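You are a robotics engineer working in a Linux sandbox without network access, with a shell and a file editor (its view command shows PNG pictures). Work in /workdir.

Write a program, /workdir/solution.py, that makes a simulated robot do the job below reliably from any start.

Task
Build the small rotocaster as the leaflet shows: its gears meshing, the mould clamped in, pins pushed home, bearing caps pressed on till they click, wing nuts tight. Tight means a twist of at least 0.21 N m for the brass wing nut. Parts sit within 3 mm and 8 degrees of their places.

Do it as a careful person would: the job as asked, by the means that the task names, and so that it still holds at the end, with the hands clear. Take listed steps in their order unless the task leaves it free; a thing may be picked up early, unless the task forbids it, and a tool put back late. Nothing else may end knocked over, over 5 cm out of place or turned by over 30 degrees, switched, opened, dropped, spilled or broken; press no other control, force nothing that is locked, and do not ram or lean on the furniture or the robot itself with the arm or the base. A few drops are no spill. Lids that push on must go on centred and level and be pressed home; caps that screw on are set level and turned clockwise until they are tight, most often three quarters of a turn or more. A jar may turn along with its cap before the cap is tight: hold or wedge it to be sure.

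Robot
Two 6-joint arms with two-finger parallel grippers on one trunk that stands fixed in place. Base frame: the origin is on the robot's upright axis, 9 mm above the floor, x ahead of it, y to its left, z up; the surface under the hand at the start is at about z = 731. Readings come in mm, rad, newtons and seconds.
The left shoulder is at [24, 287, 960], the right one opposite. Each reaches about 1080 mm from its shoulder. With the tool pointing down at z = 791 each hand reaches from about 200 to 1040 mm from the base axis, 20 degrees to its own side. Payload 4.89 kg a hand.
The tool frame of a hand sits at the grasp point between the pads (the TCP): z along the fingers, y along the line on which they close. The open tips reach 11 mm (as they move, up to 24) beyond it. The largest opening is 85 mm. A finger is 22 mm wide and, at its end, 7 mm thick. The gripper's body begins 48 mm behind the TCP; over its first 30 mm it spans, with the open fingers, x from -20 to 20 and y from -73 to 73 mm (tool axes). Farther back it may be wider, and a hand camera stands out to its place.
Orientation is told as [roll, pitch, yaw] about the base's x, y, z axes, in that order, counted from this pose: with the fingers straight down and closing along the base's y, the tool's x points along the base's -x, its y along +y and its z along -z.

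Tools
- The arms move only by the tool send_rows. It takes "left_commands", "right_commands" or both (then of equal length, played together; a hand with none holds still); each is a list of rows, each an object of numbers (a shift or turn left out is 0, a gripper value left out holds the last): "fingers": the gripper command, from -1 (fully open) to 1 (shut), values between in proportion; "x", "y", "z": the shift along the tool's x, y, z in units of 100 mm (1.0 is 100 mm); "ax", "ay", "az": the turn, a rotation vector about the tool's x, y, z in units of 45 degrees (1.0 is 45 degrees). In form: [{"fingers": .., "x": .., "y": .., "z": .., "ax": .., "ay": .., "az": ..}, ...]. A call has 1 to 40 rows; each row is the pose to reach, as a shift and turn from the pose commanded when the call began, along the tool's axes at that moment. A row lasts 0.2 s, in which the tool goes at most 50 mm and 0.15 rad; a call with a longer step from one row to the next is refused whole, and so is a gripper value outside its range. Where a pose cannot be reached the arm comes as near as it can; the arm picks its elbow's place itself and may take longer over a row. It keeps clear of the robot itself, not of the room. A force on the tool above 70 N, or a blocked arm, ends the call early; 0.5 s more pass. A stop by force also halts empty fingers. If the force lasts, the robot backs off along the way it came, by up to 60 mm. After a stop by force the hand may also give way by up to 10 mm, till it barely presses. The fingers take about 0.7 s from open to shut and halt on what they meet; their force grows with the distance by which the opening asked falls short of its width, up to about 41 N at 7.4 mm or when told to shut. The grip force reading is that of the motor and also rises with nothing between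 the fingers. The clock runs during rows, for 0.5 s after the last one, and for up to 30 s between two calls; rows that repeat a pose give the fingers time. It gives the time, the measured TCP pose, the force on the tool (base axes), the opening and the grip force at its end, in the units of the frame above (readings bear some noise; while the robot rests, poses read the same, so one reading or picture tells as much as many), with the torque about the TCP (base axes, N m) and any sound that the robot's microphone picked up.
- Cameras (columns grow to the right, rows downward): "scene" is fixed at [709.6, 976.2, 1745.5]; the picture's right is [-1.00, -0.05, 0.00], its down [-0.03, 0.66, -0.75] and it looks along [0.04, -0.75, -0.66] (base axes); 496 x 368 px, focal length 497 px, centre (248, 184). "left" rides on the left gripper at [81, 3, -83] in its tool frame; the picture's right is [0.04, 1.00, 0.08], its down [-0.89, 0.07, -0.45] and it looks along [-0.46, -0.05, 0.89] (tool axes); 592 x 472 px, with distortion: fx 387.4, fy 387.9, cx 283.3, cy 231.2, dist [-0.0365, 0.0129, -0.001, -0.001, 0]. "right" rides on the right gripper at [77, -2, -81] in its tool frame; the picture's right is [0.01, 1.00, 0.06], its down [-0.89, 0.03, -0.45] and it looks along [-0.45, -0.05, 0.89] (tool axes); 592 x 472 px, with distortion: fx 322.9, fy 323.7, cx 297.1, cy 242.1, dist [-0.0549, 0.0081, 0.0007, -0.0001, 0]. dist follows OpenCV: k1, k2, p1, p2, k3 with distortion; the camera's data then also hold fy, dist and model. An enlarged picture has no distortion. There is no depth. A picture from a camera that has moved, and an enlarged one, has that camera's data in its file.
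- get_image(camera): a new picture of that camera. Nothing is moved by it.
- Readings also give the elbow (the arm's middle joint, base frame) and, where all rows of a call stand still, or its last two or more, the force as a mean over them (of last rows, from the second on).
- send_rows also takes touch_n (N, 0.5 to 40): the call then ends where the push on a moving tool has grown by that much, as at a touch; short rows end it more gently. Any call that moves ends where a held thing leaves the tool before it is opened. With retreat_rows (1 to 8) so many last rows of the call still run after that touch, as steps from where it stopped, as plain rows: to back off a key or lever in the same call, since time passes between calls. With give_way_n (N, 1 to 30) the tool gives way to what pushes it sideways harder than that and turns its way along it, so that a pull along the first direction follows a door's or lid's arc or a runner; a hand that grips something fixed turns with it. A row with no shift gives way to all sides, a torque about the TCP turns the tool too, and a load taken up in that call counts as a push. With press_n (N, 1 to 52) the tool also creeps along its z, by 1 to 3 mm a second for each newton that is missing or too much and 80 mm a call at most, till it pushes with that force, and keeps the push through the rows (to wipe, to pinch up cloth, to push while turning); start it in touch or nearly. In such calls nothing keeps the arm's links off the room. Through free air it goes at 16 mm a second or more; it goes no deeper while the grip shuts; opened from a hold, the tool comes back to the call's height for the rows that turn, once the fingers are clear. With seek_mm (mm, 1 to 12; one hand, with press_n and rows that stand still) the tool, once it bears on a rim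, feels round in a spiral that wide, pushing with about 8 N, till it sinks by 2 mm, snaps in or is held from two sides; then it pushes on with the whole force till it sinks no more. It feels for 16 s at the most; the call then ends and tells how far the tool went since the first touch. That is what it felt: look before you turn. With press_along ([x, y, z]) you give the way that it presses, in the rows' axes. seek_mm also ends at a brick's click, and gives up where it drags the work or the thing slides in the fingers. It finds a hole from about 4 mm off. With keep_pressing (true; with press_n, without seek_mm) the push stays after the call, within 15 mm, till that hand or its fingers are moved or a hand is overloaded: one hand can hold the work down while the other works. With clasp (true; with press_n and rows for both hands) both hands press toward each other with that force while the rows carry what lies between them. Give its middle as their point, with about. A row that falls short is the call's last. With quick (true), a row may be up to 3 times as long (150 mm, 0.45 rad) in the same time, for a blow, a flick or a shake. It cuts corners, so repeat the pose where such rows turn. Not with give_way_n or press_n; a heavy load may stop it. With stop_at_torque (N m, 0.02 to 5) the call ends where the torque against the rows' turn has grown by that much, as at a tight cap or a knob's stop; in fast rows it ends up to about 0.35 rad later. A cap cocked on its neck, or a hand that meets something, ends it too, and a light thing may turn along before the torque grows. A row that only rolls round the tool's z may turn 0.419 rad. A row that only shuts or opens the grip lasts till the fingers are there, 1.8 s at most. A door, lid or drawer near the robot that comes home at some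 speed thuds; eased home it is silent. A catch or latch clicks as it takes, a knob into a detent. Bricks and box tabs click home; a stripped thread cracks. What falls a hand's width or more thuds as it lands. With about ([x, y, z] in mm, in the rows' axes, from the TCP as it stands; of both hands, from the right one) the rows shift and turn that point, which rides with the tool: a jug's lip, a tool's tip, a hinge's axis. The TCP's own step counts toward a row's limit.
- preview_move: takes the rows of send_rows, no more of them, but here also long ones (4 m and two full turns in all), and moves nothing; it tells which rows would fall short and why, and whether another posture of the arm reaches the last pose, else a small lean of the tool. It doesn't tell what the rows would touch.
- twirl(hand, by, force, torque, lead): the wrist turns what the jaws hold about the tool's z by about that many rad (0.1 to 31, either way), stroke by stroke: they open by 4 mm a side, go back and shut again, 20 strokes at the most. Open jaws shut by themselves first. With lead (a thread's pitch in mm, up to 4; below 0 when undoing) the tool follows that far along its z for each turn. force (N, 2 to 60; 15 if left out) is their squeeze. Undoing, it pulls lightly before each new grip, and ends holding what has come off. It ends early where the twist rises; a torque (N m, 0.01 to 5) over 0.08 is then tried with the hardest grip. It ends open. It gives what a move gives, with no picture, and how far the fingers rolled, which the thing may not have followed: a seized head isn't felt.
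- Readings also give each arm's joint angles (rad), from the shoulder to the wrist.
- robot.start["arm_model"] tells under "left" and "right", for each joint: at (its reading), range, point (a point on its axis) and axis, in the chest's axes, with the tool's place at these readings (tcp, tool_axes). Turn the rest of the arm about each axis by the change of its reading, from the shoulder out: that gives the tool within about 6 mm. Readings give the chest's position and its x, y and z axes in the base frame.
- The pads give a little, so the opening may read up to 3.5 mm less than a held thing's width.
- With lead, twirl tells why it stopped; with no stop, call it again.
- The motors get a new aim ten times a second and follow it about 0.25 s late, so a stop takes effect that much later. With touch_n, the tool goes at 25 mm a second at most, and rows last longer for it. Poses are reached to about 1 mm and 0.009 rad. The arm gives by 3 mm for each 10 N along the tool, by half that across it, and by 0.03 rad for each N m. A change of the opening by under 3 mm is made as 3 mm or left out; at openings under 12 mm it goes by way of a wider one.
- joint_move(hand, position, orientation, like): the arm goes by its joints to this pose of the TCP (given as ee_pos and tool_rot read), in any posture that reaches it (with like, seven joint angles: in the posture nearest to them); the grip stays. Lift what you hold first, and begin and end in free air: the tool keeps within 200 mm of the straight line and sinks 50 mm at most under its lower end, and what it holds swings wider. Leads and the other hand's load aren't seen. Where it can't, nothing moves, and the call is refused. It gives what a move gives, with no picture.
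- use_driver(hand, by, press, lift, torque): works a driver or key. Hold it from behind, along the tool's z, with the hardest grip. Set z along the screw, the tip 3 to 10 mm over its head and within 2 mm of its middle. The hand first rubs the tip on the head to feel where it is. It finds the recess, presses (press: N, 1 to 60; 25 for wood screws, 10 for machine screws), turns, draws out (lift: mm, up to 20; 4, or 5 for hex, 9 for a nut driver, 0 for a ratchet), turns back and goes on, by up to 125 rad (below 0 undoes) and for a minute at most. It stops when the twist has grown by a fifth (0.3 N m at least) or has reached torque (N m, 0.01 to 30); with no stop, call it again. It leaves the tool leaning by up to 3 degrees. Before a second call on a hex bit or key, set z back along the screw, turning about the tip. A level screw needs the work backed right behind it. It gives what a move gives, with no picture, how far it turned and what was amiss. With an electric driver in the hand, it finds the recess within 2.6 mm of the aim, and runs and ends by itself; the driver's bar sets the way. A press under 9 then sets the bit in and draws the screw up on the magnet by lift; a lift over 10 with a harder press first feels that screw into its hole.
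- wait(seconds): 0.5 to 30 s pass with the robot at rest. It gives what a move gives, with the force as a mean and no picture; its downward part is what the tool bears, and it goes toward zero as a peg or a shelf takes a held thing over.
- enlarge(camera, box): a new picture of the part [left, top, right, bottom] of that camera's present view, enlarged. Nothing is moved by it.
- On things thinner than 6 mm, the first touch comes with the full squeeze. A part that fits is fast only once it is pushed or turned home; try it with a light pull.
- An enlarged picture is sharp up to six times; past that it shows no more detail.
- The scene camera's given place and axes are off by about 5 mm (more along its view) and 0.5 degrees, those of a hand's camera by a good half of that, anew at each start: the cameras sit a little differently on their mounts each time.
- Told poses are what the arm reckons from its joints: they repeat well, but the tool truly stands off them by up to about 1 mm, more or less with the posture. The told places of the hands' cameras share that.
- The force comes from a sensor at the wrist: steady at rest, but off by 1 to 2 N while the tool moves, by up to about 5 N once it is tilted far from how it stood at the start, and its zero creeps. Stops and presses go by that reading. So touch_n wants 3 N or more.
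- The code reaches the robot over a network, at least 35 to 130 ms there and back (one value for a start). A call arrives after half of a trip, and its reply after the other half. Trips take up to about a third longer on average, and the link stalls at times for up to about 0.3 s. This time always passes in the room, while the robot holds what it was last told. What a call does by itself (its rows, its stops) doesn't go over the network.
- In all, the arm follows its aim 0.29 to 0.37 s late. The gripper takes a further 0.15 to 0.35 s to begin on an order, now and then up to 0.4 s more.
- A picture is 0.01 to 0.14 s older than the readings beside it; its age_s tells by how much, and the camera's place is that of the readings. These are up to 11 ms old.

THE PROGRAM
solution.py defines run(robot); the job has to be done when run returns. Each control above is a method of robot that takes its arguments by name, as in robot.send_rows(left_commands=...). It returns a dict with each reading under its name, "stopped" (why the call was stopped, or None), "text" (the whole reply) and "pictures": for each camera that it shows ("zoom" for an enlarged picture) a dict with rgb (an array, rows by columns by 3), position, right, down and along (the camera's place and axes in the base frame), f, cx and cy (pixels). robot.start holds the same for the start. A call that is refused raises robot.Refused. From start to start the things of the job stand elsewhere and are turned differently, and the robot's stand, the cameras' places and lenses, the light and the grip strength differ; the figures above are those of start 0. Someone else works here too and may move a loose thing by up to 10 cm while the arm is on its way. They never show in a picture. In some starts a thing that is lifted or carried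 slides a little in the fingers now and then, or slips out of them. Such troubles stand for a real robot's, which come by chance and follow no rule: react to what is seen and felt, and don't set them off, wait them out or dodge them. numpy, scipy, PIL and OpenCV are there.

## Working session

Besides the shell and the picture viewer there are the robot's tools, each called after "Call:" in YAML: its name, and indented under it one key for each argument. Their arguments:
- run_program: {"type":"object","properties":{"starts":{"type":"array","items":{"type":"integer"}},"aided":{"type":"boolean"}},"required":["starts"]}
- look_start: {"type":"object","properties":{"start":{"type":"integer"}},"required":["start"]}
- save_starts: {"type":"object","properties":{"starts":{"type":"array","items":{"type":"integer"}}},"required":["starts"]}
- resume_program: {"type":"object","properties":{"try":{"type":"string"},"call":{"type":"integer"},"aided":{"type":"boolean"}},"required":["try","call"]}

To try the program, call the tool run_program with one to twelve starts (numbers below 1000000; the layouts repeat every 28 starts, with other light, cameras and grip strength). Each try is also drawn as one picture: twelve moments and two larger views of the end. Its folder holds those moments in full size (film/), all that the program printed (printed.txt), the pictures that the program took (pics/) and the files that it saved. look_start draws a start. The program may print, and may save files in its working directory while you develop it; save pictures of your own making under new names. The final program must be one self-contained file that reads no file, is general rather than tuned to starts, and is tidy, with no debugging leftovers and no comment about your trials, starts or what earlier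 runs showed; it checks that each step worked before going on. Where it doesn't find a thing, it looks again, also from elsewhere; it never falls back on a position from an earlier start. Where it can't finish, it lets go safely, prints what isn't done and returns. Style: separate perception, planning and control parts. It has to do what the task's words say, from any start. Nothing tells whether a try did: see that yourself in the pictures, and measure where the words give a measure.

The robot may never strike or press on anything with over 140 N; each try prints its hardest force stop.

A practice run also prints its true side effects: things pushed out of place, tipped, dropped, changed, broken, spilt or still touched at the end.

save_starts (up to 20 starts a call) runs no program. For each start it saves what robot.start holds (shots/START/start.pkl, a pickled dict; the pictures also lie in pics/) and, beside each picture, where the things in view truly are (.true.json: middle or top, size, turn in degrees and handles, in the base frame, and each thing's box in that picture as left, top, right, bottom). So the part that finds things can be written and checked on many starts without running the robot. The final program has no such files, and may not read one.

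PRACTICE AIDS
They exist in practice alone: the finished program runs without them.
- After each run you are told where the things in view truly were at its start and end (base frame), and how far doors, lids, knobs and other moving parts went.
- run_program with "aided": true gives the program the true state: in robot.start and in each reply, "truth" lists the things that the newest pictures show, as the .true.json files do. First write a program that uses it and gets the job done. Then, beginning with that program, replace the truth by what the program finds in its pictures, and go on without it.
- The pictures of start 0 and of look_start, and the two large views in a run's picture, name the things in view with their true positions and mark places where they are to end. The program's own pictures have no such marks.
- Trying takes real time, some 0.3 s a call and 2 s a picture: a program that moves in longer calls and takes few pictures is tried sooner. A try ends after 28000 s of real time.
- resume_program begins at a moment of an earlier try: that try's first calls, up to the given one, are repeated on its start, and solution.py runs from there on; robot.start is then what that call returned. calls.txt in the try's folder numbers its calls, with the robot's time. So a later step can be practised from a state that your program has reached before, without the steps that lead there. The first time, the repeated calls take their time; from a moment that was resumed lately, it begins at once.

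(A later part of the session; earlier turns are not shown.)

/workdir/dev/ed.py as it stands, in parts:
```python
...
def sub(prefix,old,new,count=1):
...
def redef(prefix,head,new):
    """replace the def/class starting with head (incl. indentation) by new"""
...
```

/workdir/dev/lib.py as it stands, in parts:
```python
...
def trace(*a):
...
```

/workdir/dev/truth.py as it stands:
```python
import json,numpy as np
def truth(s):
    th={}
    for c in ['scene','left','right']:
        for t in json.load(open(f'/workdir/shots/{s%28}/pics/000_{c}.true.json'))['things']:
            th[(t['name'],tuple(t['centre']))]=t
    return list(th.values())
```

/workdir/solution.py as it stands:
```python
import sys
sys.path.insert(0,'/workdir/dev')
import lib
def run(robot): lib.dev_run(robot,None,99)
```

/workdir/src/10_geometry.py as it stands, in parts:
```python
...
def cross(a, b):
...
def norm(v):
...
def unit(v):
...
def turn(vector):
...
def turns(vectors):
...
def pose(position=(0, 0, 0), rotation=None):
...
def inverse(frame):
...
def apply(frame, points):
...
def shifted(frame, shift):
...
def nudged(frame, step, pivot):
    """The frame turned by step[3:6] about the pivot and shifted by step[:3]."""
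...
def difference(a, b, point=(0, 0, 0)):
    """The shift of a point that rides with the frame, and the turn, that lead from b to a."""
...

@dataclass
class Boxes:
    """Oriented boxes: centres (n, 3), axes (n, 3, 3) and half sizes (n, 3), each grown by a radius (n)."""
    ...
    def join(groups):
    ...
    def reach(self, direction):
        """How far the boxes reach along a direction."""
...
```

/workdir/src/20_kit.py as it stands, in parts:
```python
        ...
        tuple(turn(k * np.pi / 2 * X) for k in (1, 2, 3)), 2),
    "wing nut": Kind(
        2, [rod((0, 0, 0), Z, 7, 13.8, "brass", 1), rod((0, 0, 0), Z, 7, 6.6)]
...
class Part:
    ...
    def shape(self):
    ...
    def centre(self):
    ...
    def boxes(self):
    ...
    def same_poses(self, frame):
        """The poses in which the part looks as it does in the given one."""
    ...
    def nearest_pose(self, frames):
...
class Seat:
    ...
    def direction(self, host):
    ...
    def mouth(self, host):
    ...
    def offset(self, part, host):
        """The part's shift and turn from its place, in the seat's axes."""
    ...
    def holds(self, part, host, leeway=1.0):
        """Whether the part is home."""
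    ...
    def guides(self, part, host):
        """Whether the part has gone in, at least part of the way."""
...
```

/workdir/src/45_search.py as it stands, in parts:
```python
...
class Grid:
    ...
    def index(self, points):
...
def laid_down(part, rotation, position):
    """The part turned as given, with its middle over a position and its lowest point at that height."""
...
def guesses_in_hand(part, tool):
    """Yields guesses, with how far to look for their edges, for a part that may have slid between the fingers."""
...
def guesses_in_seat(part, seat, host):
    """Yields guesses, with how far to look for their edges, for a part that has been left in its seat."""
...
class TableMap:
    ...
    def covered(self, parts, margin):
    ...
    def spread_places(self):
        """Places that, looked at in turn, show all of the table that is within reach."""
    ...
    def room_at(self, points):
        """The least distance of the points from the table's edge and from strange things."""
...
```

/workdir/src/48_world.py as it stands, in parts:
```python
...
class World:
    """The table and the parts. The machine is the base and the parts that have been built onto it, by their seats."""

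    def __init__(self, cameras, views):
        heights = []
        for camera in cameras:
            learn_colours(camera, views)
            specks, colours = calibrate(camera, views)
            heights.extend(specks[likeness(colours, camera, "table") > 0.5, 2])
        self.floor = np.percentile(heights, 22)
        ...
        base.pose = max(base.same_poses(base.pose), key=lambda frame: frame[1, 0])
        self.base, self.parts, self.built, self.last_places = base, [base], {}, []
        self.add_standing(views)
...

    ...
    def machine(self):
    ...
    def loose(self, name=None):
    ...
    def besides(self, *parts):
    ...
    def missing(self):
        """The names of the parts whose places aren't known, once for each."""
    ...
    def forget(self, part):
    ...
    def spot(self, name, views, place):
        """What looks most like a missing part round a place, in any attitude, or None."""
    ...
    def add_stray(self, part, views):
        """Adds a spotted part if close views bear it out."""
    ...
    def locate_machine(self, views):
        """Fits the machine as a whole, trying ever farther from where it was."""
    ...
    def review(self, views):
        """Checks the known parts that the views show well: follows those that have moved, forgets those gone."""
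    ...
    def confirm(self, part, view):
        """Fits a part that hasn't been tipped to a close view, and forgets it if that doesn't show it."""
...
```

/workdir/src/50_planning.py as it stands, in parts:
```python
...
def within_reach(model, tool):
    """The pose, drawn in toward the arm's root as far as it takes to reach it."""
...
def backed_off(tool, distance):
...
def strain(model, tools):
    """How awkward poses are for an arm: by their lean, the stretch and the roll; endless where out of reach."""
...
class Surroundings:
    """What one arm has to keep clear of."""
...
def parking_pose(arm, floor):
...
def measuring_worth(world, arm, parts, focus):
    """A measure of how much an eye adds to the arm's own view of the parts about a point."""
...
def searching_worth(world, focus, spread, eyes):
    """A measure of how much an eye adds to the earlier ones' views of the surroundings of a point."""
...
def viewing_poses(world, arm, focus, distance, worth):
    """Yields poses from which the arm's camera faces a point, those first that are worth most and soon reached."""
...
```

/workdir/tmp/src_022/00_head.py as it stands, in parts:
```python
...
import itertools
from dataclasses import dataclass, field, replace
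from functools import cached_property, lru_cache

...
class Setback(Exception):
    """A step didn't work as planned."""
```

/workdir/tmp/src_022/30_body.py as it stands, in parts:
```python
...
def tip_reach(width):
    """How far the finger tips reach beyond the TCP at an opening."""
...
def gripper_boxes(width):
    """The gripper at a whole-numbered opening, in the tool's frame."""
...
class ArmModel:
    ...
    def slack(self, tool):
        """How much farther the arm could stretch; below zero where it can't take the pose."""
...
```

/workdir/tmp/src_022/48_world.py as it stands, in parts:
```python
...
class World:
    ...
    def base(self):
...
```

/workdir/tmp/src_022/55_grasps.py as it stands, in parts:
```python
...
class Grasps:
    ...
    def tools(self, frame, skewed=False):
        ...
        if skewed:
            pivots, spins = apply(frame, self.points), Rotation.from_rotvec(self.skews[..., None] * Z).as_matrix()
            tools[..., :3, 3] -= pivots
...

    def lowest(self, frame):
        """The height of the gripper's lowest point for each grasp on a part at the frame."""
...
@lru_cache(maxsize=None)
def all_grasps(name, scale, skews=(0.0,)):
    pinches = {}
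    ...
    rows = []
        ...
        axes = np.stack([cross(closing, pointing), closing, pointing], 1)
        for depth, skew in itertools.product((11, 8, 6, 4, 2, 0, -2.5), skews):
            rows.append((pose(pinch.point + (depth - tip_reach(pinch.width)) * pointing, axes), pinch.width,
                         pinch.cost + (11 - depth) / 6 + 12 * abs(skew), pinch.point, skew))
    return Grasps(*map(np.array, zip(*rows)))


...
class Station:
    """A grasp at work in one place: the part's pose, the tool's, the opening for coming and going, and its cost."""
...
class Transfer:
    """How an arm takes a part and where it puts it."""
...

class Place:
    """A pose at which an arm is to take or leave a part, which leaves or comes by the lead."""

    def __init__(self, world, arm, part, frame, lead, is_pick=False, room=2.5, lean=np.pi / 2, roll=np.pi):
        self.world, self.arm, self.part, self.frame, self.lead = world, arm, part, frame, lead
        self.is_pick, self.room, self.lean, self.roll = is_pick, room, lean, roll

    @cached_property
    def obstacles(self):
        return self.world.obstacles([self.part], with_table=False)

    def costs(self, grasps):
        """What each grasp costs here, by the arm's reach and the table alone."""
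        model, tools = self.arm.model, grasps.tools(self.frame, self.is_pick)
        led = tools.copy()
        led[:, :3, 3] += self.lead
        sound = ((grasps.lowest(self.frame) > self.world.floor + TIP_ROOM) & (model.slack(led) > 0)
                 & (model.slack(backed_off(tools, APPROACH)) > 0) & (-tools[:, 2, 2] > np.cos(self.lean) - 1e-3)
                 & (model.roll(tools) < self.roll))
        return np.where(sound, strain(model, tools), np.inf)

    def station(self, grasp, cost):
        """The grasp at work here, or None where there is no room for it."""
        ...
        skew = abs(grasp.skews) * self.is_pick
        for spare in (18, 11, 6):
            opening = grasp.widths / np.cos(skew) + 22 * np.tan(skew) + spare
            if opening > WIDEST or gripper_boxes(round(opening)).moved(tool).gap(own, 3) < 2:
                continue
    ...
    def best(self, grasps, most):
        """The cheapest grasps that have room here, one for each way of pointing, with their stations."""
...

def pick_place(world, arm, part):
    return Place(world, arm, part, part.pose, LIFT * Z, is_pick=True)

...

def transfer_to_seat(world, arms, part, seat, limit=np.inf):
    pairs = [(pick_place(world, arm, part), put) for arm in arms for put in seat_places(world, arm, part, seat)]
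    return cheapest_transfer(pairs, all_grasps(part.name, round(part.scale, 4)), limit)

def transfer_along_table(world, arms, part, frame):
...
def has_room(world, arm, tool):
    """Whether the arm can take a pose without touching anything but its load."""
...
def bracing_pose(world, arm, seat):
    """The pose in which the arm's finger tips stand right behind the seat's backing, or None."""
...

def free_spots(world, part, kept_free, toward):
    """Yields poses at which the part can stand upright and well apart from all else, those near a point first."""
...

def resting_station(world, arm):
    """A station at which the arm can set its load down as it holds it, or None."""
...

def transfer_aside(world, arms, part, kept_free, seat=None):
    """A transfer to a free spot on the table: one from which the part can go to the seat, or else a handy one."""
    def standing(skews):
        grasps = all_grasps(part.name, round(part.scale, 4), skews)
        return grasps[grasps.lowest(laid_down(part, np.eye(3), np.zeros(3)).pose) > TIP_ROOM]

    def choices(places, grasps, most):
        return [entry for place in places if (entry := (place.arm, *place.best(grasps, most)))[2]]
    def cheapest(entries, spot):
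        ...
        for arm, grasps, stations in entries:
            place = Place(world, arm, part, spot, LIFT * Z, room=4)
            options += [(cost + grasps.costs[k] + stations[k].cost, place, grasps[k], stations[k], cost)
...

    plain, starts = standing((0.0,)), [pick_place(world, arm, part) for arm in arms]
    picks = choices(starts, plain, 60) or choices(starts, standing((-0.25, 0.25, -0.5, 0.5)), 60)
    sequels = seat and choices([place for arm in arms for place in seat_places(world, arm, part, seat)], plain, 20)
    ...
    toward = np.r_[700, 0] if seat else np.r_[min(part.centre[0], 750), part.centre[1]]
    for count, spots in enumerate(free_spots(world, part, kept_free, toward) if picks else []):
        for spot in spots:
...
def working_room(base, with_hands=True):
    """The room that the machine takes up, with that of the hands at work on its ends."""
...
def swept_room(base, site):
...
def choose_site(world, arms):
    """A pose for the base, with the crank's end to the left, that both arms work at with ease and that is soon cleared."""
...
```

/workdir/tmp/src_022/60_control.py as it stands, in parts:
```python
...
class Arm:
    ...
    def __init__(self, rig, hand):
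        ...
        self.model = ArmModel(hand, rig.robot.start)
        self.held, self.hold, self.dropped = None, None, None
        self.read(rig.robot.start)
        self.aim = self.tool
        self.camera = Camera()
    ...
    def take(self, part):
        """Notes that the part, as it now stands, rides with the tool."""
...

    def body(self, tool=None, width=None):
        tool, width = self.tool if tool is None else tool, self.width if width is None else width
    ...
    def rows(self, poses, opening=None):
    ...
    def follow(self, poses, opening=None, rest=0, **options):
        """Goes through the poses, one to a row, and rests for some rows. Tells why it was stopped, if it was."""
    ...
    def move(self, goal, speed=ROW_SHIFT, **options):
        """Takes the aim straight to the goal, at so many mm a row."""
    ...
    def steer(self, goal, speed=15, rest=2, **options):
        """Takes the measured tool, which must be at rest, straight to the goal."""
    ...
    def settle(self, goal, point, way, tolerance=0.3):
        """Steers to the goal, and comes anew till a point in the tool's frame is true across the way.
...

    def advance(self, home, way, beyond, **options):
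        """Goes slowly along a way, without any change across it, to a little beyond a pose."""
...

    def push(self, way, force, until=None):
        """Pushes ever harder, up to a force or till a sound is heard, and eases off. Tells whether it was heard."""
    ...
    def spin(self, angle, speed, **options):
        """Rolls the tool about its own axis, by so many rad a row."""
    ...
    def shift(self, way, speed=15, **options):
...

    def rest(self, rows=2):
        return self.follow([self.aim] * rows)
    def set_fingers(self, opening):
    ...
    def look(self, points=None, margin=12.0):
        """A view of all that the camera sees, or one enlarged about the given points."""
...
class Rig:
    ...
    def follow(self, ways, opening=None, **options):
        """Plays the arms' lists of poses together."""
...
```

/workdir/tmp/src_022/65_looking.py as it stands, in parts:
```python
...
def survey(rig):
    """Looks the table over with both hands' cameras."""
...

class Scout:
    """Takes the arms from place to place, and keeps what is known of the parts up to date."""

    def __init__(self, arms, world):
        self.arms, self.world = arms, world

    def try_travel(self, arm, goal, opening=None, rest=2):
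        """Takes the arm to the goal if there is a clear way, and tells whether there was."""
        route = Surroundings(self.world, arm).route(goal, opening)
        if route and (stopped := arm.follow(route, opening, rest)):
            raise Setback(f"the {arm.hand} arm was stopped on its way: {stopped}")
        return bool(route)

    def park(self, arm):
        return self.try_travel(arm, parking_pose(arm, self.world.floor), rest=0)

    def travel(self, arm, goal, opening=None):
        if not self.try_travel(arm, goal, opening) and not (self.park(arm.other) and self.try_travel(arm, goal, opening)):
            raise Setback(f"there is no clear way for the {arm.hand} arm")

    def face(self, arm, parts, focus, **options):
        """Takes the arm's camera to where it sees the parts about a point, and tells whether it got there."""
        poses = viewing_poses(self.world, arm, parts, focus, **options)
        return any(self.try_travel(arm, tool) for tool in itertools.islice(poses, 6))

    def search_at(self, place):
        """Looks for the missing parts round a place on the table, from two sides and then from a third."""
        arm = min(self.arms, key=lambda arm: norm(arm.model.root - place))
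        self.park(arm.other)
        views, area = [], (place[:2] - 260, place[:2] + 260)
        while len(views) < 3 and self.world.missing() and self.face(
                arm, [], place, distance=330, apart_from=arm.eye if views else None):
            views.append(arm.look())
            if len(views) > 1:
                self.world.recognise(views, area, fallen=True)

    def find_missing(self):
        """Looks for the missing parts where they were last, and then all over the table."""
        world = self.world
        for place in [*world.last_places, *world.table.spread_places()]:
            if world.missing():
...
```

```bash
cd /workdir/dev && python3 - <<'E'
from ed import *
sub('48','self.base, self.parts, self.built, self.last_places = base, [base], {}, []','self.base, self.site, self.parts, self.built, self.last_places = base, base.pose, [base], {}, []')
sub('48','''    """The table and the parts. The machine is the base and the parts that have been built onto it, by their seats."""''','''    """The table and the parts.

    The machine is the base and the parts that have been built into their seats. The site is where it is to stand.
    """''')
sub('55','Rotation.from_rotvec(self.skews[..., None] * Z).as_matrix()','turns(self.skews[..., None] * Z)')
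sub('55','def all_grasps(name, scale, skews=(0.0,)):','def all_grasps(name, scale, skews=(0.0,), offsets=(0,)):')
sub('55','''        for depth, skew in itertools.product((11, 8, 6, 4, 2, 0, -2.5), skews):
            rows.append((pose(pinch.point + (depth - tip_reach(pinch.width)) * pointing, axes), pinch.width,
                         pinch.cost + (11 - depth) / 6 + 12 * abs(skew), pinch.point, skew))''','''        for depth, skew, offset in itertools.product((11, 8, 6, 4, 2, 0, -2.5), skews, offsets):
            rows.append((pose(pinch.point + axes @ (offset, 0, depth - tip_reach(pinch.width)), axes), pinch.width,
                         pinch.cost + (11 - depth + abs(offset)) / 6 + 12 * abs(skew), pinch.point, skew))''')
sub('55','''    """A pose at which an arm is to take or leave a part, which leaves or comes by the lead."""

    def __init__(self, world, arm, part, frame, lead, is_pick=False, room=2.5, lean=np.pi / 2, roll=np.pi):
        self.world, self.arm, self.part, self.frame, self.lead = world, arm, part, frame, lead
        self.is_pick, self.room, self.lean, self.roll = is_pick, room, lean, roll

    @cached_property
    def obstacles(self):
        return self.world.obstacles([self.part], with_table=False)
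''','''    """A pose at which an arm is to take or leave a part, which leaves or comes by the lead.

    The hand needs so much room there, and may lean and roll so far. A lasting place must still be within reach
    once the whole machine stands.
    """
    world: World
    arm: object
    part: Part
    frame: np.ndarray
    lead: np.ndarray
    is_pick: bool = False
    is_lasting: bool = False
    room: float = 2.5
    lean: float = np.pi / 2
    roll: float = np.pi

    @cached_property
    def obstacles(self):
        to_come = [working_room(self.world.base.at(self.world.site), with_hands=False)] * self.is_lasting
        return Boxes.join([self.world.obstacles([self.part], with_table=False), *to_come])
''')
sub('55','class Place:','@dataclass\nclass Place:')
sub('55','return np.where(sound, strain(model, tools), np.inf)','return np.where(sound, strain(model, tools) + self.arm.dislike(tools), np.inf)')
sub('55','for spare in (18, 11, 6):','for spare in (18, 11, 6, 4):')
sub('55','.gap(own, 3) < 2:','.gap(own, 3) < 1.5:')
redef('55','def pick_place(','''
def pick_place(world, arm, part, is_lasting=False):
    return Place(world, arm, part, part.pose, LIFT * Z, is_pick=True, is_lasting=is_lasting)


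def standing_grasps(part, skews=(0.0,)):
    """The grasps with which the part can stand upright on the table."""
    grasps = all_grasps(part.name, round(part.scale, 4), skews)
    return grasps[grasps.lowest(laid_down(part, np.eye(3), np.zeros(3)).pose) > TIP_ROOM]


def stays_in_reach(world, arms, part):
    """Whether the part can still be taken once the whole machine stands."""
    grasps = all_grasps(part.name, round(part.scale, 4))
    return any(pick_place(world, arm, part, is_lasting=True).best(grasps, 1)[1] for arm in arms)
''')
redef('55','def free_spots(','''
def free_spots(world, part, toward, attitude=np.eye(3)):
    """Yields lists of poses at which the part can stand well apart from all else, those near a point first."""
    others = world.obstacles([part], with_table=False)
    kept_free = Boxes.join([swept_room(world.base, world.site), working_room(world.base.at(world.site))])
    places = np.array([(x, y, world.floor) for x in range(560, 1000, 30) for y in range(-840, 841, 30)])
    crowded = world.table.covered(world.besides(part), 30)
    places = places[~crowded[tuple(world.table.grid.index(places).T)] & (world.table.room_at(places[:, None]) > 40)]
    rim = 25 if attitude[2, 2] > 0.95 else 80
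    for position in sorted(places, key=lambda place: norm(place[:2] - toward[:2])):
        spots = [laid_down(part, turn(yaw * DEG * Z) @ attitude, position) for yaw in range(0, 360, 30)]
        spots = [spot.pose for spot in spots if world.table.room_at(spot.corners) > rim
                 and spot.boxes.gap(kept_free) > 10 and spot.boxes.gap(others) > 28]
        if spots:
            yield spots
''')
redef('55','def resting_station(','''
def resting_attitude(part, grip, width):
    """The least tilt from upright at which a part can be let down on the table with a grip, and its attitude then."""
    for tilt, same in itertools.product(np.linspace(0, np.pi, 37), part.same_poses(np.eye(4))):
        closing, pointing = (same @ grip)[:3, 1:3].T
        attitude = turn(tilt * unit(cross(pointing, -Z) + 1e-3 * closing)) @ same[:3, :3]
        tool = laid_down(part, attitude, np.zeros(3)).pose @ grip
        if tool[2, 2] < -0.4 and gripper_boxes(round(width)).moved(tool).reach(-Z) < 7:
            break
    return tilt, attitude


def resting_station(world, arm, part, grip, width):
    """A station at which the arm can let the part down as nearly upright as the grip allows, or None."""
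    obstacles, opening = world.obstacles([part], with_table=False), min(WIDEST, width + 12)
    attitude, toward = resting_attitude(part, grip, width)[1], np.r_[720, part.centre[1]]
    for spots in itertools.islice(free_spots(world, part, toward, attitude), 150):
        frame = min(spots, key=lambda spot: strain(arm.model, spot @ grip))
        tool = frame @ grip
        tool = shifted(tool, max(0, world.floor + TIP_ROOM + arm.body(tool, opening).reach(-Z),
                                 world.floor + TIP_ROOM + arm.body(tool, width).reach(-Z)) * Z)
        if all(arm.model.slack(at) > 10 and arm.body(at, opening).gap(obstacles, 6) > 5
               for at in (tool, shifted(tool, LIFT * Z), backed_off(tool, APPROACH))):
            return Station(frame, tool, opening, 0)
    return None


def transfer_over(world, arms, part):
    """A transfer that turns a fallen part as far toward upright as one grip can, and leaves the rest to its weight."""
    options = []
    for arm in arms:
        grasps = all_grasps(part.name, round(part.scale, 4), offsets=(0, 8, -8))
        grasps, stations = pick_place(world, arm, part).best(grasps, 40)
        for k, station in enumerate(stations):
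            tilt = resting_attitude(part, grasps.frames[k], grasps.widths[k])[0]
            options.append((station.cost + grasps.costs[k] + 8 * tilt, arm, grasps[k], station))
    for _, arm, grasp, station in sorted(options, key=lambda option: option[0])[:5]:
        if put := resting_station(world, arm, part, grasp.frames, grasp.widths):
            return Transfer(arm, part, grasp, station, put)
    return None
''')
sub('55','def transfer_aside(world, arms, part, kept_free, seat=None):','def transfer_aside(world, arms, part, seat=None):')
sub('55','''    def standing(skews):
        grasps = all_grasps(part.name, round(part.scale, 4), skews)
        return grasps[grasps.lowest(laid_down(part, np.eye(3), np.zeros(3)).pose) > TIP_ROOM]

''','')
sub('55','Place(world, arm, part, spot, LIFT * Z, room=4)','Place(world, arm, part, spot, LIFT * Z, is_lasting=True, room=4)')
sub('55','''    plain, starts = standing((0.0,)), [pick_place(world, arm, part) for arm in arms]
    picks = choices(starts, plain, 60) or choices(starts, standing((-0.25, 0.25, -0.5, 0.5)), 60)''','''    part.pose = max(part.same_poses(part.pose), key=lambda frame: frame[2, 2].round(1))
    plain, starts = standing_grasps(part), [pick_place(world, arm, part) for arm in arms]
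    picks = choices(starts, plain, 60) or choices(starts, standing_grasps(part, (-0.25, 0.25, -0.5, 0.5)), 60)''')
sub('55','free_spots(world, part, kept_free, toward) if picks','free_spots(world, part, toward) if picks')
# ---- control
sub('60','''        self.held, self.hold, self.dropped = None, None, None
''','''        self.held, self.hold, self.dropped = None, None, None
        self.whim = np.zeros((3, 3))
''')
sub('60','''    def body(self, tool=None, width=None):''','''    def dislike(self, tools):
        """A cost by the tool's attitude. Its whim is drawn anew after a setback, so that a new try goes another way."""
        return np.sum(tools[..., :3, :3] * self.whim, (-2, -1))

    def body(self, tool=None, width=None):''')
sub('60','''    def push(self, way, force, until=None):''','''    def seek(self, way):
        """Feels round for the hole on whose rim the held part bears."""
        self.follow([self.aim] * 3, press_n=10, seek_mm=4, press_along=(way @ self.aim[:3, :3]).tolist())
        trace("seek", self.rig.robot.text)
        self.aim = self.tool

    def push(self, way, force, until=None):''')
redef('60','    def rest(','')
redef('65','class Scout','''
class Scout:
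    """Takes the arms from place to place, and keeps what is known of the parts up to date."""

    def __init__(self, arms, world):
        self.arms, self.world = arms, world

    def try_travel(self, arm, goal, opening=None, roundabout=True):
        """Takes the arm to the goal if there is a clear way, and tells whether there was."""
        route = Surroundings(self.world, arm).route(goal, opening, roundabout)
        trace("route", self.world, arm, goal, opening, route)
        if route and (stopped := arm.follow(route, opening, rest=2)):
            raise Setback(f"the {arm.hand} arm was stopped on its way: {stopped}")
        return bool(route)

    def park(self, arm):
        goal = parking_pose(arm, self.world.floor)
        return norm(difference(goal, arm.aim)) < 5 or self.try_travel(arm, goal)

    def travel(self, arm, goal, opening=None):
        """Takes the arm to the goal; unless there is a plain way, the other arm is first taken away."""
        if not self.try_travel(arm, goal, opening, roundabout=False):
            self.park(arm.other)
            if not self.try_travel(arm, goal, opening):
                raise Setback(f"there is no clear way for the {arm.hand} arm")

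    def face(self, arm, focus, distance, worth):
        """Takes the arm's camera to a good place to see a point from, and tells whether it got there."""
        poses = viewing_poses(self.world, arm, focus, distance, worth)
        return any(self.try_travel(arm, tool) for tool in itertools.islice(poses, 6))

    def look_round(self, focus, spread, distance, count=3):
        """Views from several sides of what lies within a spread about a point."""
        arm = min(self.arms, key=lambda arm: norm(arm.model.root - focus))
        self.park(arm.other)
        views, corners = [], focus + spread * np.r_[np.eye(3), -np.eye(3)]
        while len(views) < count:
            worth = searching_worth(self.world, focus, spread / 2, [view.eye for view in views])
            if not self.face(arm, focus, distance, worth):
                break
            views.append(arm.look(corners))
        return views

    def search(self, name, place):
        """Looks for a missing part round a place, and then closely at what seems to be it."""
        world = self.world
        views = self.look_round(np.r_[place[:2], world.floor + 35], 250, 400)
        trace("dump", world, name, place, views)
        if len(views) > 1:
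            world.review(views)
            if part := world.spot(name, views, place):
                top = np.r_[part.centre[:2], part.boxes.reach(Z) - 2]
                world.add_stray(part, self.look_round(top, 1.3 * part.shape.radius, 200 + part.shape.radius) or views)

    def search_last_places(self):
        """Looks for the parts that have gone missing, round where they were last."""
        world = self.world
        for name, place in list(world.last_places):
            if name in world.missing():
                self.search(name, place)
        world.last_places = [(name, place) for name, place in world.last_places if name in world.missing()]

    def search_all_over(self, name):
        for place in self.world.table.spread_places():
            if not self.world.loose(name):
                self.search(name, place)
        if not self.world.loose(name):
            raise Setback(f"the {name} wasn't found")
''')
E
cat > /workdir/src/70_skills.py <<'E'
# ======================================================================================================================
# Control: taking parts, setting them down and fitting them in
# ======================================================================================================================

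HOVER = 6.0
CAP_FORCE = 55.0
NUT_TWIST = 0.33
NUT_PITCH = 1.2
NUT_OPENING = 40.0


class Handler(Scout):
    """Moves parts about on the table."""

    def grip(self, transfer, is_loose=True):
        """Closes the fingers on the part; on a loose one once a close look has shown that it is still there."""
        arm, part, grasp = transfer.arm, transfer.part, transfer.grasp
        self.travel(arm, backed_off(transfer.pick.tool, APPROACH), transfer.pick.opening)
        if is_loose:
            self.world.confirm(part, arm.look(part.corners, 20))
        moved = difference(part.pose, transfer.pick.frame, grasp.points)
        if norm(moved[:3]) > 3 or norm(moved[3:]) > 0.1:
            raise Setback(f"the {part.name} has shifted")
        tool = grasp.tools(part.pose, skewed=True)
        if not (arm.steer(backed_off(tool, 35), rest=0) or arm.move(tool, touch_n=8)):
            arm.set_fingers(0)
            trace("grip", part.name, arm.hand, arm.width - grasp.widths, transfer.cost, grasp.costs, np.arccos(-0.99999 * tool[2, 2]) / DEG)
            if -3 < arm.width - grasp.widths < 2:
                part.pose = arm.tool @ inverse(grasp.frames)
                return arm.take(part)
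        self.release(arm, max(transfer.pick.opening, arm.width + 6))
        if part in self.world.loose():
            self.world.forget(part)
        raise Setback(f"the fingers didn't close properly on the {part.name}")

    def carry(self, transfer, lead):
        """Takes the part to where its way into its new place begins."""
        self.grip(transfer)
        if stopped := transfer.arm.shift(transfer.lift * Z, 10):
            raise Setback(f"the {transfer.part.name} couldn't be lifted: {stopped}")
        self.travel(transfer.arm, shifted(transfer.put.tool, lead))

    def back_off(self, arm):
        arm.move(within_reach(arm.model, backed_off(arm.aim, APPROACH)), rest=2)
        arm.aim = arm.tool

    def release(self, arm, opening):
        arm.held = None
        arm.set_fingers(opening)
        self.back_off(arm)

    def set_down(self, arm, station):
        """Lowers the held part, which may have slid in the fingers, till it touches the table, and lets go."""
        part = arm.held
        if not arm.steer(shifted(station.tool, 16 * Z), rest=0, touch_n=5):
            arm.shift(-18 * Z, 2, touch_n=4)
        self.release(arm, station.opening)
        part.pose = station.frame
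        if abs(part.pose[2, 2]) < 0.999:
            return self.world.forget(part)
        self.world.confirm(part, arm.look(part.corners, 20))

    def move_aside(self, transfer):
        self.carry(transfer, LIFT * Z)
        self.set_down(transfer.arm, transfer.put)

    def put_away(self, arm):
        """Sets what the arm holds down on a free spot."""
        if not (station := resting_station(self.world, arm, arm.held, inverse(arm.hold), arm.width)):
            raise Setback(f"there is no place to set the {arm.held.name} down")
        self.travel(arm, shifted(station.tool, LIFT * Z))
        self.set_down(arm, station)

    def free_hands(self):
        for arm in self.arms:
            if arm.held:
                self.put_away(arm)
            if arm.dropped:
                trace("dropped", arm.dropped.name, arm.dropped.centre - Z * self.world.floor)
                if arm.dropped is not self.world.base:
                    self.world.forget(arm.dropped)
                arm.dropped = None
                self.back_off(arm)

    def slide(self, transfer):
        """Draws a part over the table to its new place."""
        arm, part = transfer.arm, transfer.part
        self.park(arm.other)
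        self.grip(transfer)
        stopped = arm.move(transfer.put.tool, 8, touch_n=15)
        self.release(arm, transfer.put.opening)
        self.world.confirm(part, arm.look())
        if stopped:
            self.world.review(self.look_round(part.centre, 250, 400))
            raise Setback(f"the {part.name} met something on its way")


class Fitter(Handler):
    """Builds parts onto the machine. While one hand brings a part, the other's camera watches from the side."""

    def watch(self, arm, part, seat):
        host = self.world.host(seat)
        worth = measuring_worth(self.world, arm, [part, host], seat.mouth(host))
        if not self.face(arm.other, seat.mouth(host), 260, worth):
            raise Setback(f"the {seat.name}'s seat can't be watched")

    def measure(self, arm, part, seat):
        """Finds the part, held or in its seat, and the machine in both hands' views. Tells whether that went well."""
        host = self.world.host(seat)
        points = np.r_[part.corners, part.at(seat.frame(host)).corners]
        own, other = arm.look(points), arm.other.look(points)
        trace("dump", self.world, part, arm.tool if arm.held else SEATS.index(seat), own, other)
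        guesses = guesses_in_hand(part, arm.tool) if arm.held else guesses_in_seat(part, seat, host)
        return self.world.measure(part, guesses, own, other)

    def line_up(self, arm, seat):
        """Brings the held part right before its seat, and gives the tool's pose with the part home."""
        part, host = arm.held, self.world.host(seat)
        self.watch(arm, part, seat)
        for count in range(4):
            if not self.measure(arm, part, seat):
                self.world.locate_machine([arm.look(), arm.other.look()])
                raise Setback(f"the {part.name} and its seat weren't seen well")
            arm.take(part)
            home, way = part.nearest_pose(seat.poses(part, host)) @ inverse(arm.hold), seat.direction(host)
            goal = shifted(home, -way * (seat.depth * host.scale + HOVER))
            if not has_room(self.world, arm, home):
                raise Setback(f"the {part.name} has slid too far in the fingers")
            nose = apply(inverse(home) @ seat.frame(host), np.multiply(seat.nose, host.scale))
            off = difference(arm.tool, goal, nose)
            trace("line up", off[:3], off[3:] / DEG)
            if count and norm(cross(off[:3], way)) < 0.45 and norm(off[3:]) < 0.01 + 0.5 / part.shape.radius:
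                break
            arm.settle(goal, nose, way)
        return home

    @contextmanager
    def braced(self, arm, seat):
        """Keeps the arm's finger tips behind the machine, for a seat that needs a backing."""
        if not seat.backing:
            yield
            return
        tool, way = bracing_pose(self.world, arm, seat), seat.direction(self.world.host(seat))
        if tool is None:
            raise Setback("the machine can't be held from behind")
        self.travel(arm, shifted(tool, LIFT * way), BRACING_WIDTH)
        arm.steer(tool, 6)
        yield
        arm.shift(LIFT * way)

    def enter(self, arm, seat, home, may_seek):
        """Takes the held part into its seat till it meets something, and tells whether it is past the rim."""
        way, depth = seat.direction(self.world.host(seat)), seat.depth * self.world.scale
        arm.advance(home, way, 2.5, touch_n=6)
        trace("in", difference(arm.tool, home)[:3])
        if arm.way_left(home, way) < (depth + 3 if seat.name == "wing nut" else depth - min(5, depth / 2)):
            return True
        if may_seek and seat.name != "wing nut":
            arm.seek(way)
            return self.enter(arm, seat, home, False)
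        return False

    def make_fast(self, arm, seat, home):
        """Brings a part that has gone in all the way home, and tells whether it clicked where it has to."""
        way = seat.direction(self.world.host(seat))
        if seat.name.endswith("cap"):
            return arm.push(way, CAP_FORCE, until="snap")
        if seat.name == "wing nut":
            self.screw(arm, seat, 2 * np.pi * arm.way_left(home, way) / NUT_PITCH)
            return True
        if seat.backing:
            arm.push(way, 12)
        if arm.way_left(home, way) > 1.5:
            arm.push(way, 50 if seat.backing else 25)
        return True

    def screw(self, arm, seat, angle):
        """Turns the held nut on by an angle, in strokes of half a turn. Ends where it is tight, and tells whether."""
        nut, stud = arm.held, seat.frame(self.world.host(seat))[:3, 3]
        self.park(arm.other)
        if nut.pose[2, 3] - stud[2] > 4:
            arm.shift(-2 * Z)
            angles = np.arange(0, max(0.1, ROLL_LIMIT - 0.1 - arm.roll), 0.13)
            arm.follow([nudged(arm.aim, np.r_[0, 0, 0, -step * Z], stud) for step in angles])
            angle -= angles[-1]
        arm.held, centred = None, np.r_[nut.centre[:2], stud[2] + 2 + tip_reach(arm.width)]
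        arm.set_fingers(NUT_OPENING)
        arm.steer(arm.model.tool(centred, -Z, arm.roll))
        stopped = is_tight = False
        while angle > 0.3 and not is_tight:
            if arm.roll > ROLL_LIMIT - 1:
                arm.set_fingers(NUT_OPENING)
                arm.spin(-np.pi, 0.4)
            if arm.width > NUT_OPENING - 5:
                arm.set_fingers(0)
            if arm.width < 10:
                break
            before = arm.roll
            is_tight = stopped and self.tighten(arm)
            if not is_tight:
                stopped = arm.spin(min(angle, ROLL_LIMIT - 0.1 - arm.roll), 0.3, stop_at_torque=0.08)
            angle -= max(arm.roll - before, 0.3)
        nut.pose = pose(stud, arm.tool[:3, :3] @ FLIPS[1] @ turn(0.4 * bool(is_tight) * Z))
        return bool(is_tight)

    def tighten(self, arm):
        """Turns on in small steps. The pads slip on the hub of a seated nut till they meet its wings."""
        twists = []
        for count in range(25):
            arm.spin(0.025, 0.025, rest=1)
            twists.append(arm.torque[2])
            if twists[-1] > NUT_TWIST or count > 3 and max(twists[-3:]) < 0.045:
                break
        trace("twists", np.array(twists))
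        return twists[-1] > NUT_TWIST

    def check_seated(self, arm, part, seat, is_fast):
        """Looks how the part that the arm has let go sits, and counts it as built on if it is home."""
        world, host = self.world, self.world.host(seat)
        world.built.pop(seat, None)
        if not arm.other.faces(seat.mouth(host)):
            self.watch(arm, part, seat)
        if not self.measure(arm, part, seat):
            world.forget(part)
            raise Setback(f"the {part.name} wasn't seen in its seat")
        trace("seated", part.name, is_fast, seat.offset(part, host)[:3], seat.offset(part, host)[3:] / DEG)
        if not (is_fast and seat.holds(part, host)):
            raise Setback(f"the {part.name} isn't home")
        world.built[seat] = part

    def fit_in(self, transfer, seat):
        """Takes the part to its seat and makes it fast there; where it catches on the rim, it is lined up anew."""
        arm, way = transfer.arm, seat.direction(self.world.host(seat))
        self.carry(transfer, -way * (seat.depth + 20))
        for count in range(3):
            home = self.line_up(arm, seat)
            before = arm.tool
            with self.braced(arm.other, seat):
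                if self.enter(arm, seat, home, may_seek=count or seat.backing):
                    is_fast = self.make_fast(arm, seat, home)
                    self.release(arm, NUT_OPENING if seat.name == "wing nut" else transfer.put.opening)
                    break
                arm.steer(before, 5)
        else:
            raise Setback(f"the {seat.name} didn't go in")
        self.check_seated(arm, transfer.part, seat, is_fast)

    def finish(self, transfer, seat):
        """Grips a part that is in its seat already, and turns it tight or pushes it firmly home."""
        arm, way = transfer.arm, seat.direction(self.world.host(seat))
        with self.braced(arm.other, seat):
            self.grip(transfer, is_loose=False)
            if seat.name == "wing nut":
                is_fast = self.screw(arm, seat, 60)
                self.release(arm, NUT_OPENING)
            else:
                is_fast = True
                arm.push(way, CAP_FORCE, until="snap")
                self.release(arm, transfer.pick.opening)
        self.check_seated(arm, transfer.part, seat, is_fast)
E
cat > /workdir/src/80_job.py <<'E'
# ======================================================================================================================
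# The job
# ======================================================================================================================

MOST_SETBACKS_IN_A_ROW, MOST_STEPS = 8, 120


class Job:
    """Works through the leaflet, each time doing the first thing that is left to do."""

    def __init__(self, robot):
        self.rig = Rig(robot)
        self.arms = self.rig.arms
        self.world = self.fitter = None
        self.tight_nuts = []
        self.is_checked = False

    def look_over(self):
        world = World([arm.camera for arm in self.arms], survey(self.rig))
        world.site = choose_site(world, self.arms)
        self.world, self.fitter = world, Fitter(self.arms, world)

    def move_one_aside(self, parts, seat=None, spare_neighbours=False):
        """Moves one of the parts to a free spot, or else one of their neighbours. Tells whether that was possible."""
        world, arms = self.world, self.arms
        neighbours = [other for other in world.loose() if not spare_neighbours and other not in parts
                      and any(other.boxes.gap(part.boxes) < 28 for part in parts)]
        transfers = itertools.chain(
            (transfer_aside(world, arms, part, seat) for part in parts),
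            (transfer_over(world, arms, part) for part in parts),
            (transfer_aside(world, arms, part) for part in neighbours))
        if transfer := next(filter(None, transfers), None):
            self.fitter.move_aside(transfer)
        return bool(transfer)

    def parts_in(self, room):
        return sorted((part for part in self.world.loose() if part.boxes.gap(room, 2) < 0),
                      key=lambda part: part.shape.radius)

    def place_base(self):
        """Clears the base's way to its site, or draws it there."""
        world = self.world
        if blockers := self.parts_in(swept_room(world.base, world.site)):
            if not self.move_one_aside(blockers):
                raise Setback(f"the {blockers[0].name} is in the way and can't be moved")
        elif transfer := transfer_along_table(world, self.arms, world.base, world.site):
            self.fitter.slide(transfer)
        else:
            raise Setback("the base can't be reached")

    def tidy(self, seat):
        """Moves one part that is in the way of the work, or would get out of reach. Tells whether there was one."""
        world = self.world
        open_seats = [other for other in SEATS if other not in world.built and world.host(other)]
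        parts = self.parts_in(working_room(world.base)) + [
            part for part in world.loose() if part.name != seat.name and not stays_in_reach(world, self.arms, part)]
        parts = [part for part in dict.fromkeys(parts) if not any(
            other.name == part.name and other.guides(part, world.host(other)) for other in open_seats)]
        return self.move_one_aside(parts, spare_neighbours=True)

    def build(self, seat):
        """Fills the seat, or brings a part for it to where it can be gripped in the right way."""
        world = self.world
        if not world.loose(seat.name):
            return self.fitter.search_all_over(seat.name)
        started = [part for part in world.loose(seat.name) if seat.guides(part, world.host(seat))]
        transfers = [transfer_to_seat(world, self.arms, part, seat) for part in started or world.loose(seat.name)]
        if transfer := min(filter(None, transfers), key=lambda transfer: transfer.cost, default=None):
            (self.fitter.finish if started else self.fitter.fit_in)(transfer, seat)
        elif started or not self.move_one_aside(world.loose(seat.name), seat):
            raise Setback(f"there is no grip that takes the {seat.name} to its seat")

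    def tighten(self, seat):
        if not (transfer := transfer_to_seat(self.world, self.arms, self.world.built[seat], seat)):
            raise Setback("a wing nut can't be reached")
        self.fitter.finish(transfer, seat)
        self.tight_nuts.append(transfer.part)

    def left_to_do(self):
        """The steps that are left, as (what it is, how it is done). Both nuts are run down before they are tightened."""
        world = self.world
        if not world:
            return [("find the parts and build the machine", self.look_over)]
        steps = []
        if not world.built and norm(world.base.corners - world.base.at(world.site).corners).max() > 25:
            steps.append(("bring the base within reach", self.place_base))
        for seat in SEATS:
            if seat is SEATS[-1]:
                steps += [("tighten a wing nut", partial(self.tighten, nut)) for nut in reversed(SEATS)
                          if nut.name == "wing nut" and world.built.get(nut) not in self.tight_nuts]
            if seat not in world.built:
                steps.append((f"fit the {seat.name}", partial(self.advance, seat)))
        return steps + [("check the machine", self.check)] * (not self.is_checked)

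    def advance(self, seat):
        self.world.site, self.is_checked = self.world.base.pose, False
        if not self.tidy(seat):
            self.build(seat)

    def check(self):
        self.world.review(self.fitter.look_round(self.world.base.centre + 90 * Z, 220, 400, count=4))
        self.is_checked = True

    def work(self):
        setbacks = 0
        for _ in range(MOST_STEPS):
            trace("checkpoint", self)
            count = len(self.left_to_do())
            try:
                if self.world:
                    self.fitter.free_hands()
                    self.fitter.search_last_places()
                if not self.left_to_do():
                    return
                self.left_to_do()[0][1]()
                setbacks *= len(self.left_to_do()) == count
            except Setback as setback:
                trace("setback", setback)
                setbacks += 1
                if setbacks > MOST_SETBACKS_IN_A_ROW:
                    raise
            for arm in self.arms:
                arm.whim = DICE.normal(0, 0.3 * min(setbacks // 2, 2), (3, 3))
        raise Setback("the work got no further")

    def withdraw(self):
        """Sets down what the hands hold and takes them away from the work."""
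        if self.fitter:
            self.fitter.free_hands()
            for arm in 2 * self.arms:
                self.fitter.park(arm)


def run(robot):
    job = Job(robot)
    for step in (job.work, job.withdraw):
        try:
            step()
        except Setback as setback:
            print(f"Stopped: {setback}.")
    left = [what for what, _ in job.left_to_do()]
    print(f"Not done: {', '.join(left)}." if left else "The rotocaster is built.")
E
python3 - <<'E'
from ed import *
sub('00','from dataclasses import dataclass, field, replace\nfrom functools import cached_property, lru_cache','from contextlib import contextmanager\nfrom dataclasses import dataclass, field, replace\nfrom functools import cached_property, lru_cache, partial')
redef('60','    def advance(','''
    def way_left(self, home, way):
        return way @ difference(home, self.tool)[:3]

    def advance(self, home, way, beyond, **options):
        """Goes slowly along a way, without any change across it, to a little beyond a pose."""
        return self.shift(way * (self.way_left(home, way) + beyond), 2, **options)
''')
sub('60','    def dislike(self','''    def faces(self, point):
        """Whether the point is near the middle of the camera's view."""
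        return unit(apply(inverse(self.tool @ self.mount), point))[2] > 0.99

    def dislike(self''')
sub('55','def transfer_to_seat(world, arms, part, seat, limit=np.inf):','def transfer_to_seat(world, arms, part, seat):')
sub('55','round(part.scale, 4)), limit)','round(part.scale, 4)), limit=7.5)')
sub('70','transfer.lift * Z','LIFT * Z')
E
```

```text
(no output)
```

```bash
cd /workdir; ls; wc -l src/*.py dev/*; cat dev/lib.py dev/sol.sh dev/ed.py
```

```text
dev
pics
runs
shots
solution.py
src
start0
tmp
     18 src/00_head.py
    293 src/10_geometry.py
    225 src/20_kit.py
     90 src/30_body.py
    229 src/40_views.py
    290 src/45_search.py
    145 src/46_strays.py
    163 src/48_world.py
    154 src/50_planning.py
    333 src/55_grasps.py
    195 src/60_control.py
     94 src/65_looking.py
    260 src/70_skills.py
    142 src/80_job.py
      0 dev/__pycache__
     32 dev/cad0.py
    135 dev/cad1.py
     18 dev/cad2.py
     12 dev/cal1.py
      9 dev/cal2.py
     28 dev/col1.py
     20 dev/col2.py
     65 dev/collect1.py
     37 dev/collect2.py
     14 dev/dbg.py
     15 dev/det1.py
     14 dev/ed.py
     16 dev/g1.py
     53 dev/lib.py
     27 dev/mini.py
     14 dev/mont.py
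     13 dev/o1.py
     44 dev/plan1.py
      9 dev/sol.sh
     29 dev/st1.py
     16 dev/survey_sol.py
     27 dev/sv.py
     10 dev/t1.py
      7 dev/truth.py
      7 dev/vs.py
   3302 total
import glob,pickle,sys,time,os,json
sys.path.insert(0,'/workdir/dev')
for _f in sorted(glob.glob('/workdir/src/*.py')): exec(compile(open(_f).read(),_f,'exec'))
from mont import montage
from truth import truth
np.set_printoptions(suppress=True,linewidth=160,precision=2)
cv2.setNumThreads(1)
T0=time.time()
class Counted:
    """robot wrapper that counts calls"""
    n=0;t=0;pics=0;stop=99;live=False
    def __init__(s,r): s.r=r;s.start=r.start;s.Refused=r.Refused;Counted.live=True
    def __getattr__(s,k):
        if k.startswith('_'): raise AttributeError(k)
        def f(**a):
            o=getattr(s.r,k)(**a);Counted.n+=1;Counted.t=o.get('t',Counted.t);return o
        return f
    def __reduce__(s): return (int,())
class Halt(BaseException): pass
def overlay(v,parts):
    im=v.rgb[...,::-1].copy()
    for p in parts:
        P,_=visible_edges(v,p,parts,min(-q.boxes.reach(-Z) for q in parts))
        for u in v.project(apply(p.pose,P)): cv2.circle(im,tuple((u*16).astype(int).tolist()),12,(255,0,255),-1,cv2.LINE_AA,4)
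    return im
def trace(*a):
    a=list(a)
    if a[0]=='found' and (not Counted.live or Counted.n<=33): return
    if a[0]=='reply':
        if not (a[2] or a[1] and 'as was asked' not in a[1] and 'torque' not in a[1]): return
        a=[(a[1] or '')[:70],a[2].split('\n')[0]]
    if a[0]=='dump':
        if Counted.live: pickle.dump(a[1:],open(f'd{Counted.n:04d}.pkl','wb'))
        return
    if a[0]=='checkpoint':
        j=a[1];k=len(j.world.machine)-(j.site is None);pickle.dump((j,Counted.n),open(f'ck{k}.pkl','wb'));print(f'== ck{k} call {Counted.n} t {Counted.t:.0f} real {time.time()-T0:.0f}',flush=True)
        if k>=Counted.stop: raise Halt
        return
    for i,x in enumerate(a):
        if isinstance(x,list) and x and isinstance(x[0],View):
            if Counted.live:
                n=f'v{Counted.n:04d}';cv2.imwrite(n+'.jpg',np.hstack([cv2.resize(overlay(v,a[i+1]),(640,510),interpolation=cv2.INTER_AREA) for v in x]));a[i:]=[n]
            else: a[i:]=[]
            break
    print(f'[{Counted.n}]',*[round(float(x),2) if isinstance(x,(float,np.floating)) else x for x in a],flush=True)
def dev_job(robot,resume=None):
    robot=Counted(robot)
    if not resume: return Job(robot)
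    job,Counted.n=pickle.load(open(resume,'rb'));job.rig.robot=robot;return job
def dev_run(robot,resume=None,stop=99):
    Counted.stop=stop
    try: dev_job(robot,resume).work()
    except Halt: pass
#!/bin/bash
# usage: sol.sh [stop] [runs/NNN_startX/ckK.pkl]
R=None; [ -n "$2" ] && R="'/workdir/$2'"
cat > /workdir/solution.py <<E
import sys
sys.path.insert(0,'/workdir/dev')
import lib
def run(robot): lib.dev_run(robot,$R,${1:-99})
E
import glob
def sub(prefix,old,new,count=1):
    p=glob.glob(f'/workdir/src/{prefix}*.py')[0] if prefix[0].isdigit() else prefix;s=open(p).read()
    assert old in s,('missing',p,old[:60]); assert count!=1 or s.count(old)==1,('ambiguous',p,old[:60])
    open(p,'w').write(s.replace(old,new))
def redef(prefix,head,new):
    """replace the def/class starting with head (incl. indentation) by new"""
    p=glob.glob(f'/workdir/src/{prefix}*.py')[0];L=open(p).read().split('\n')
    I=[i for i,l in enumerate(L) if l.startswith(head)];assert len(I)==1,(head,I);i=I[0];ind=len(head)-len(head.lstrip());j=i+1
    while j<len(L) and (not L[j].strip() or len(L[j])-len(L[j].lstrip())>ind): j+=1
    while not L[j-1].strip(): j-=1
    if not new:
        while not L[i-1].strip(): i-=1
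    L[i:j]=new.strip('\n').split('\n') if new else [];open(p,'w').write('\n'.join(L))wc: dev/__pycache__: Is a directory
```

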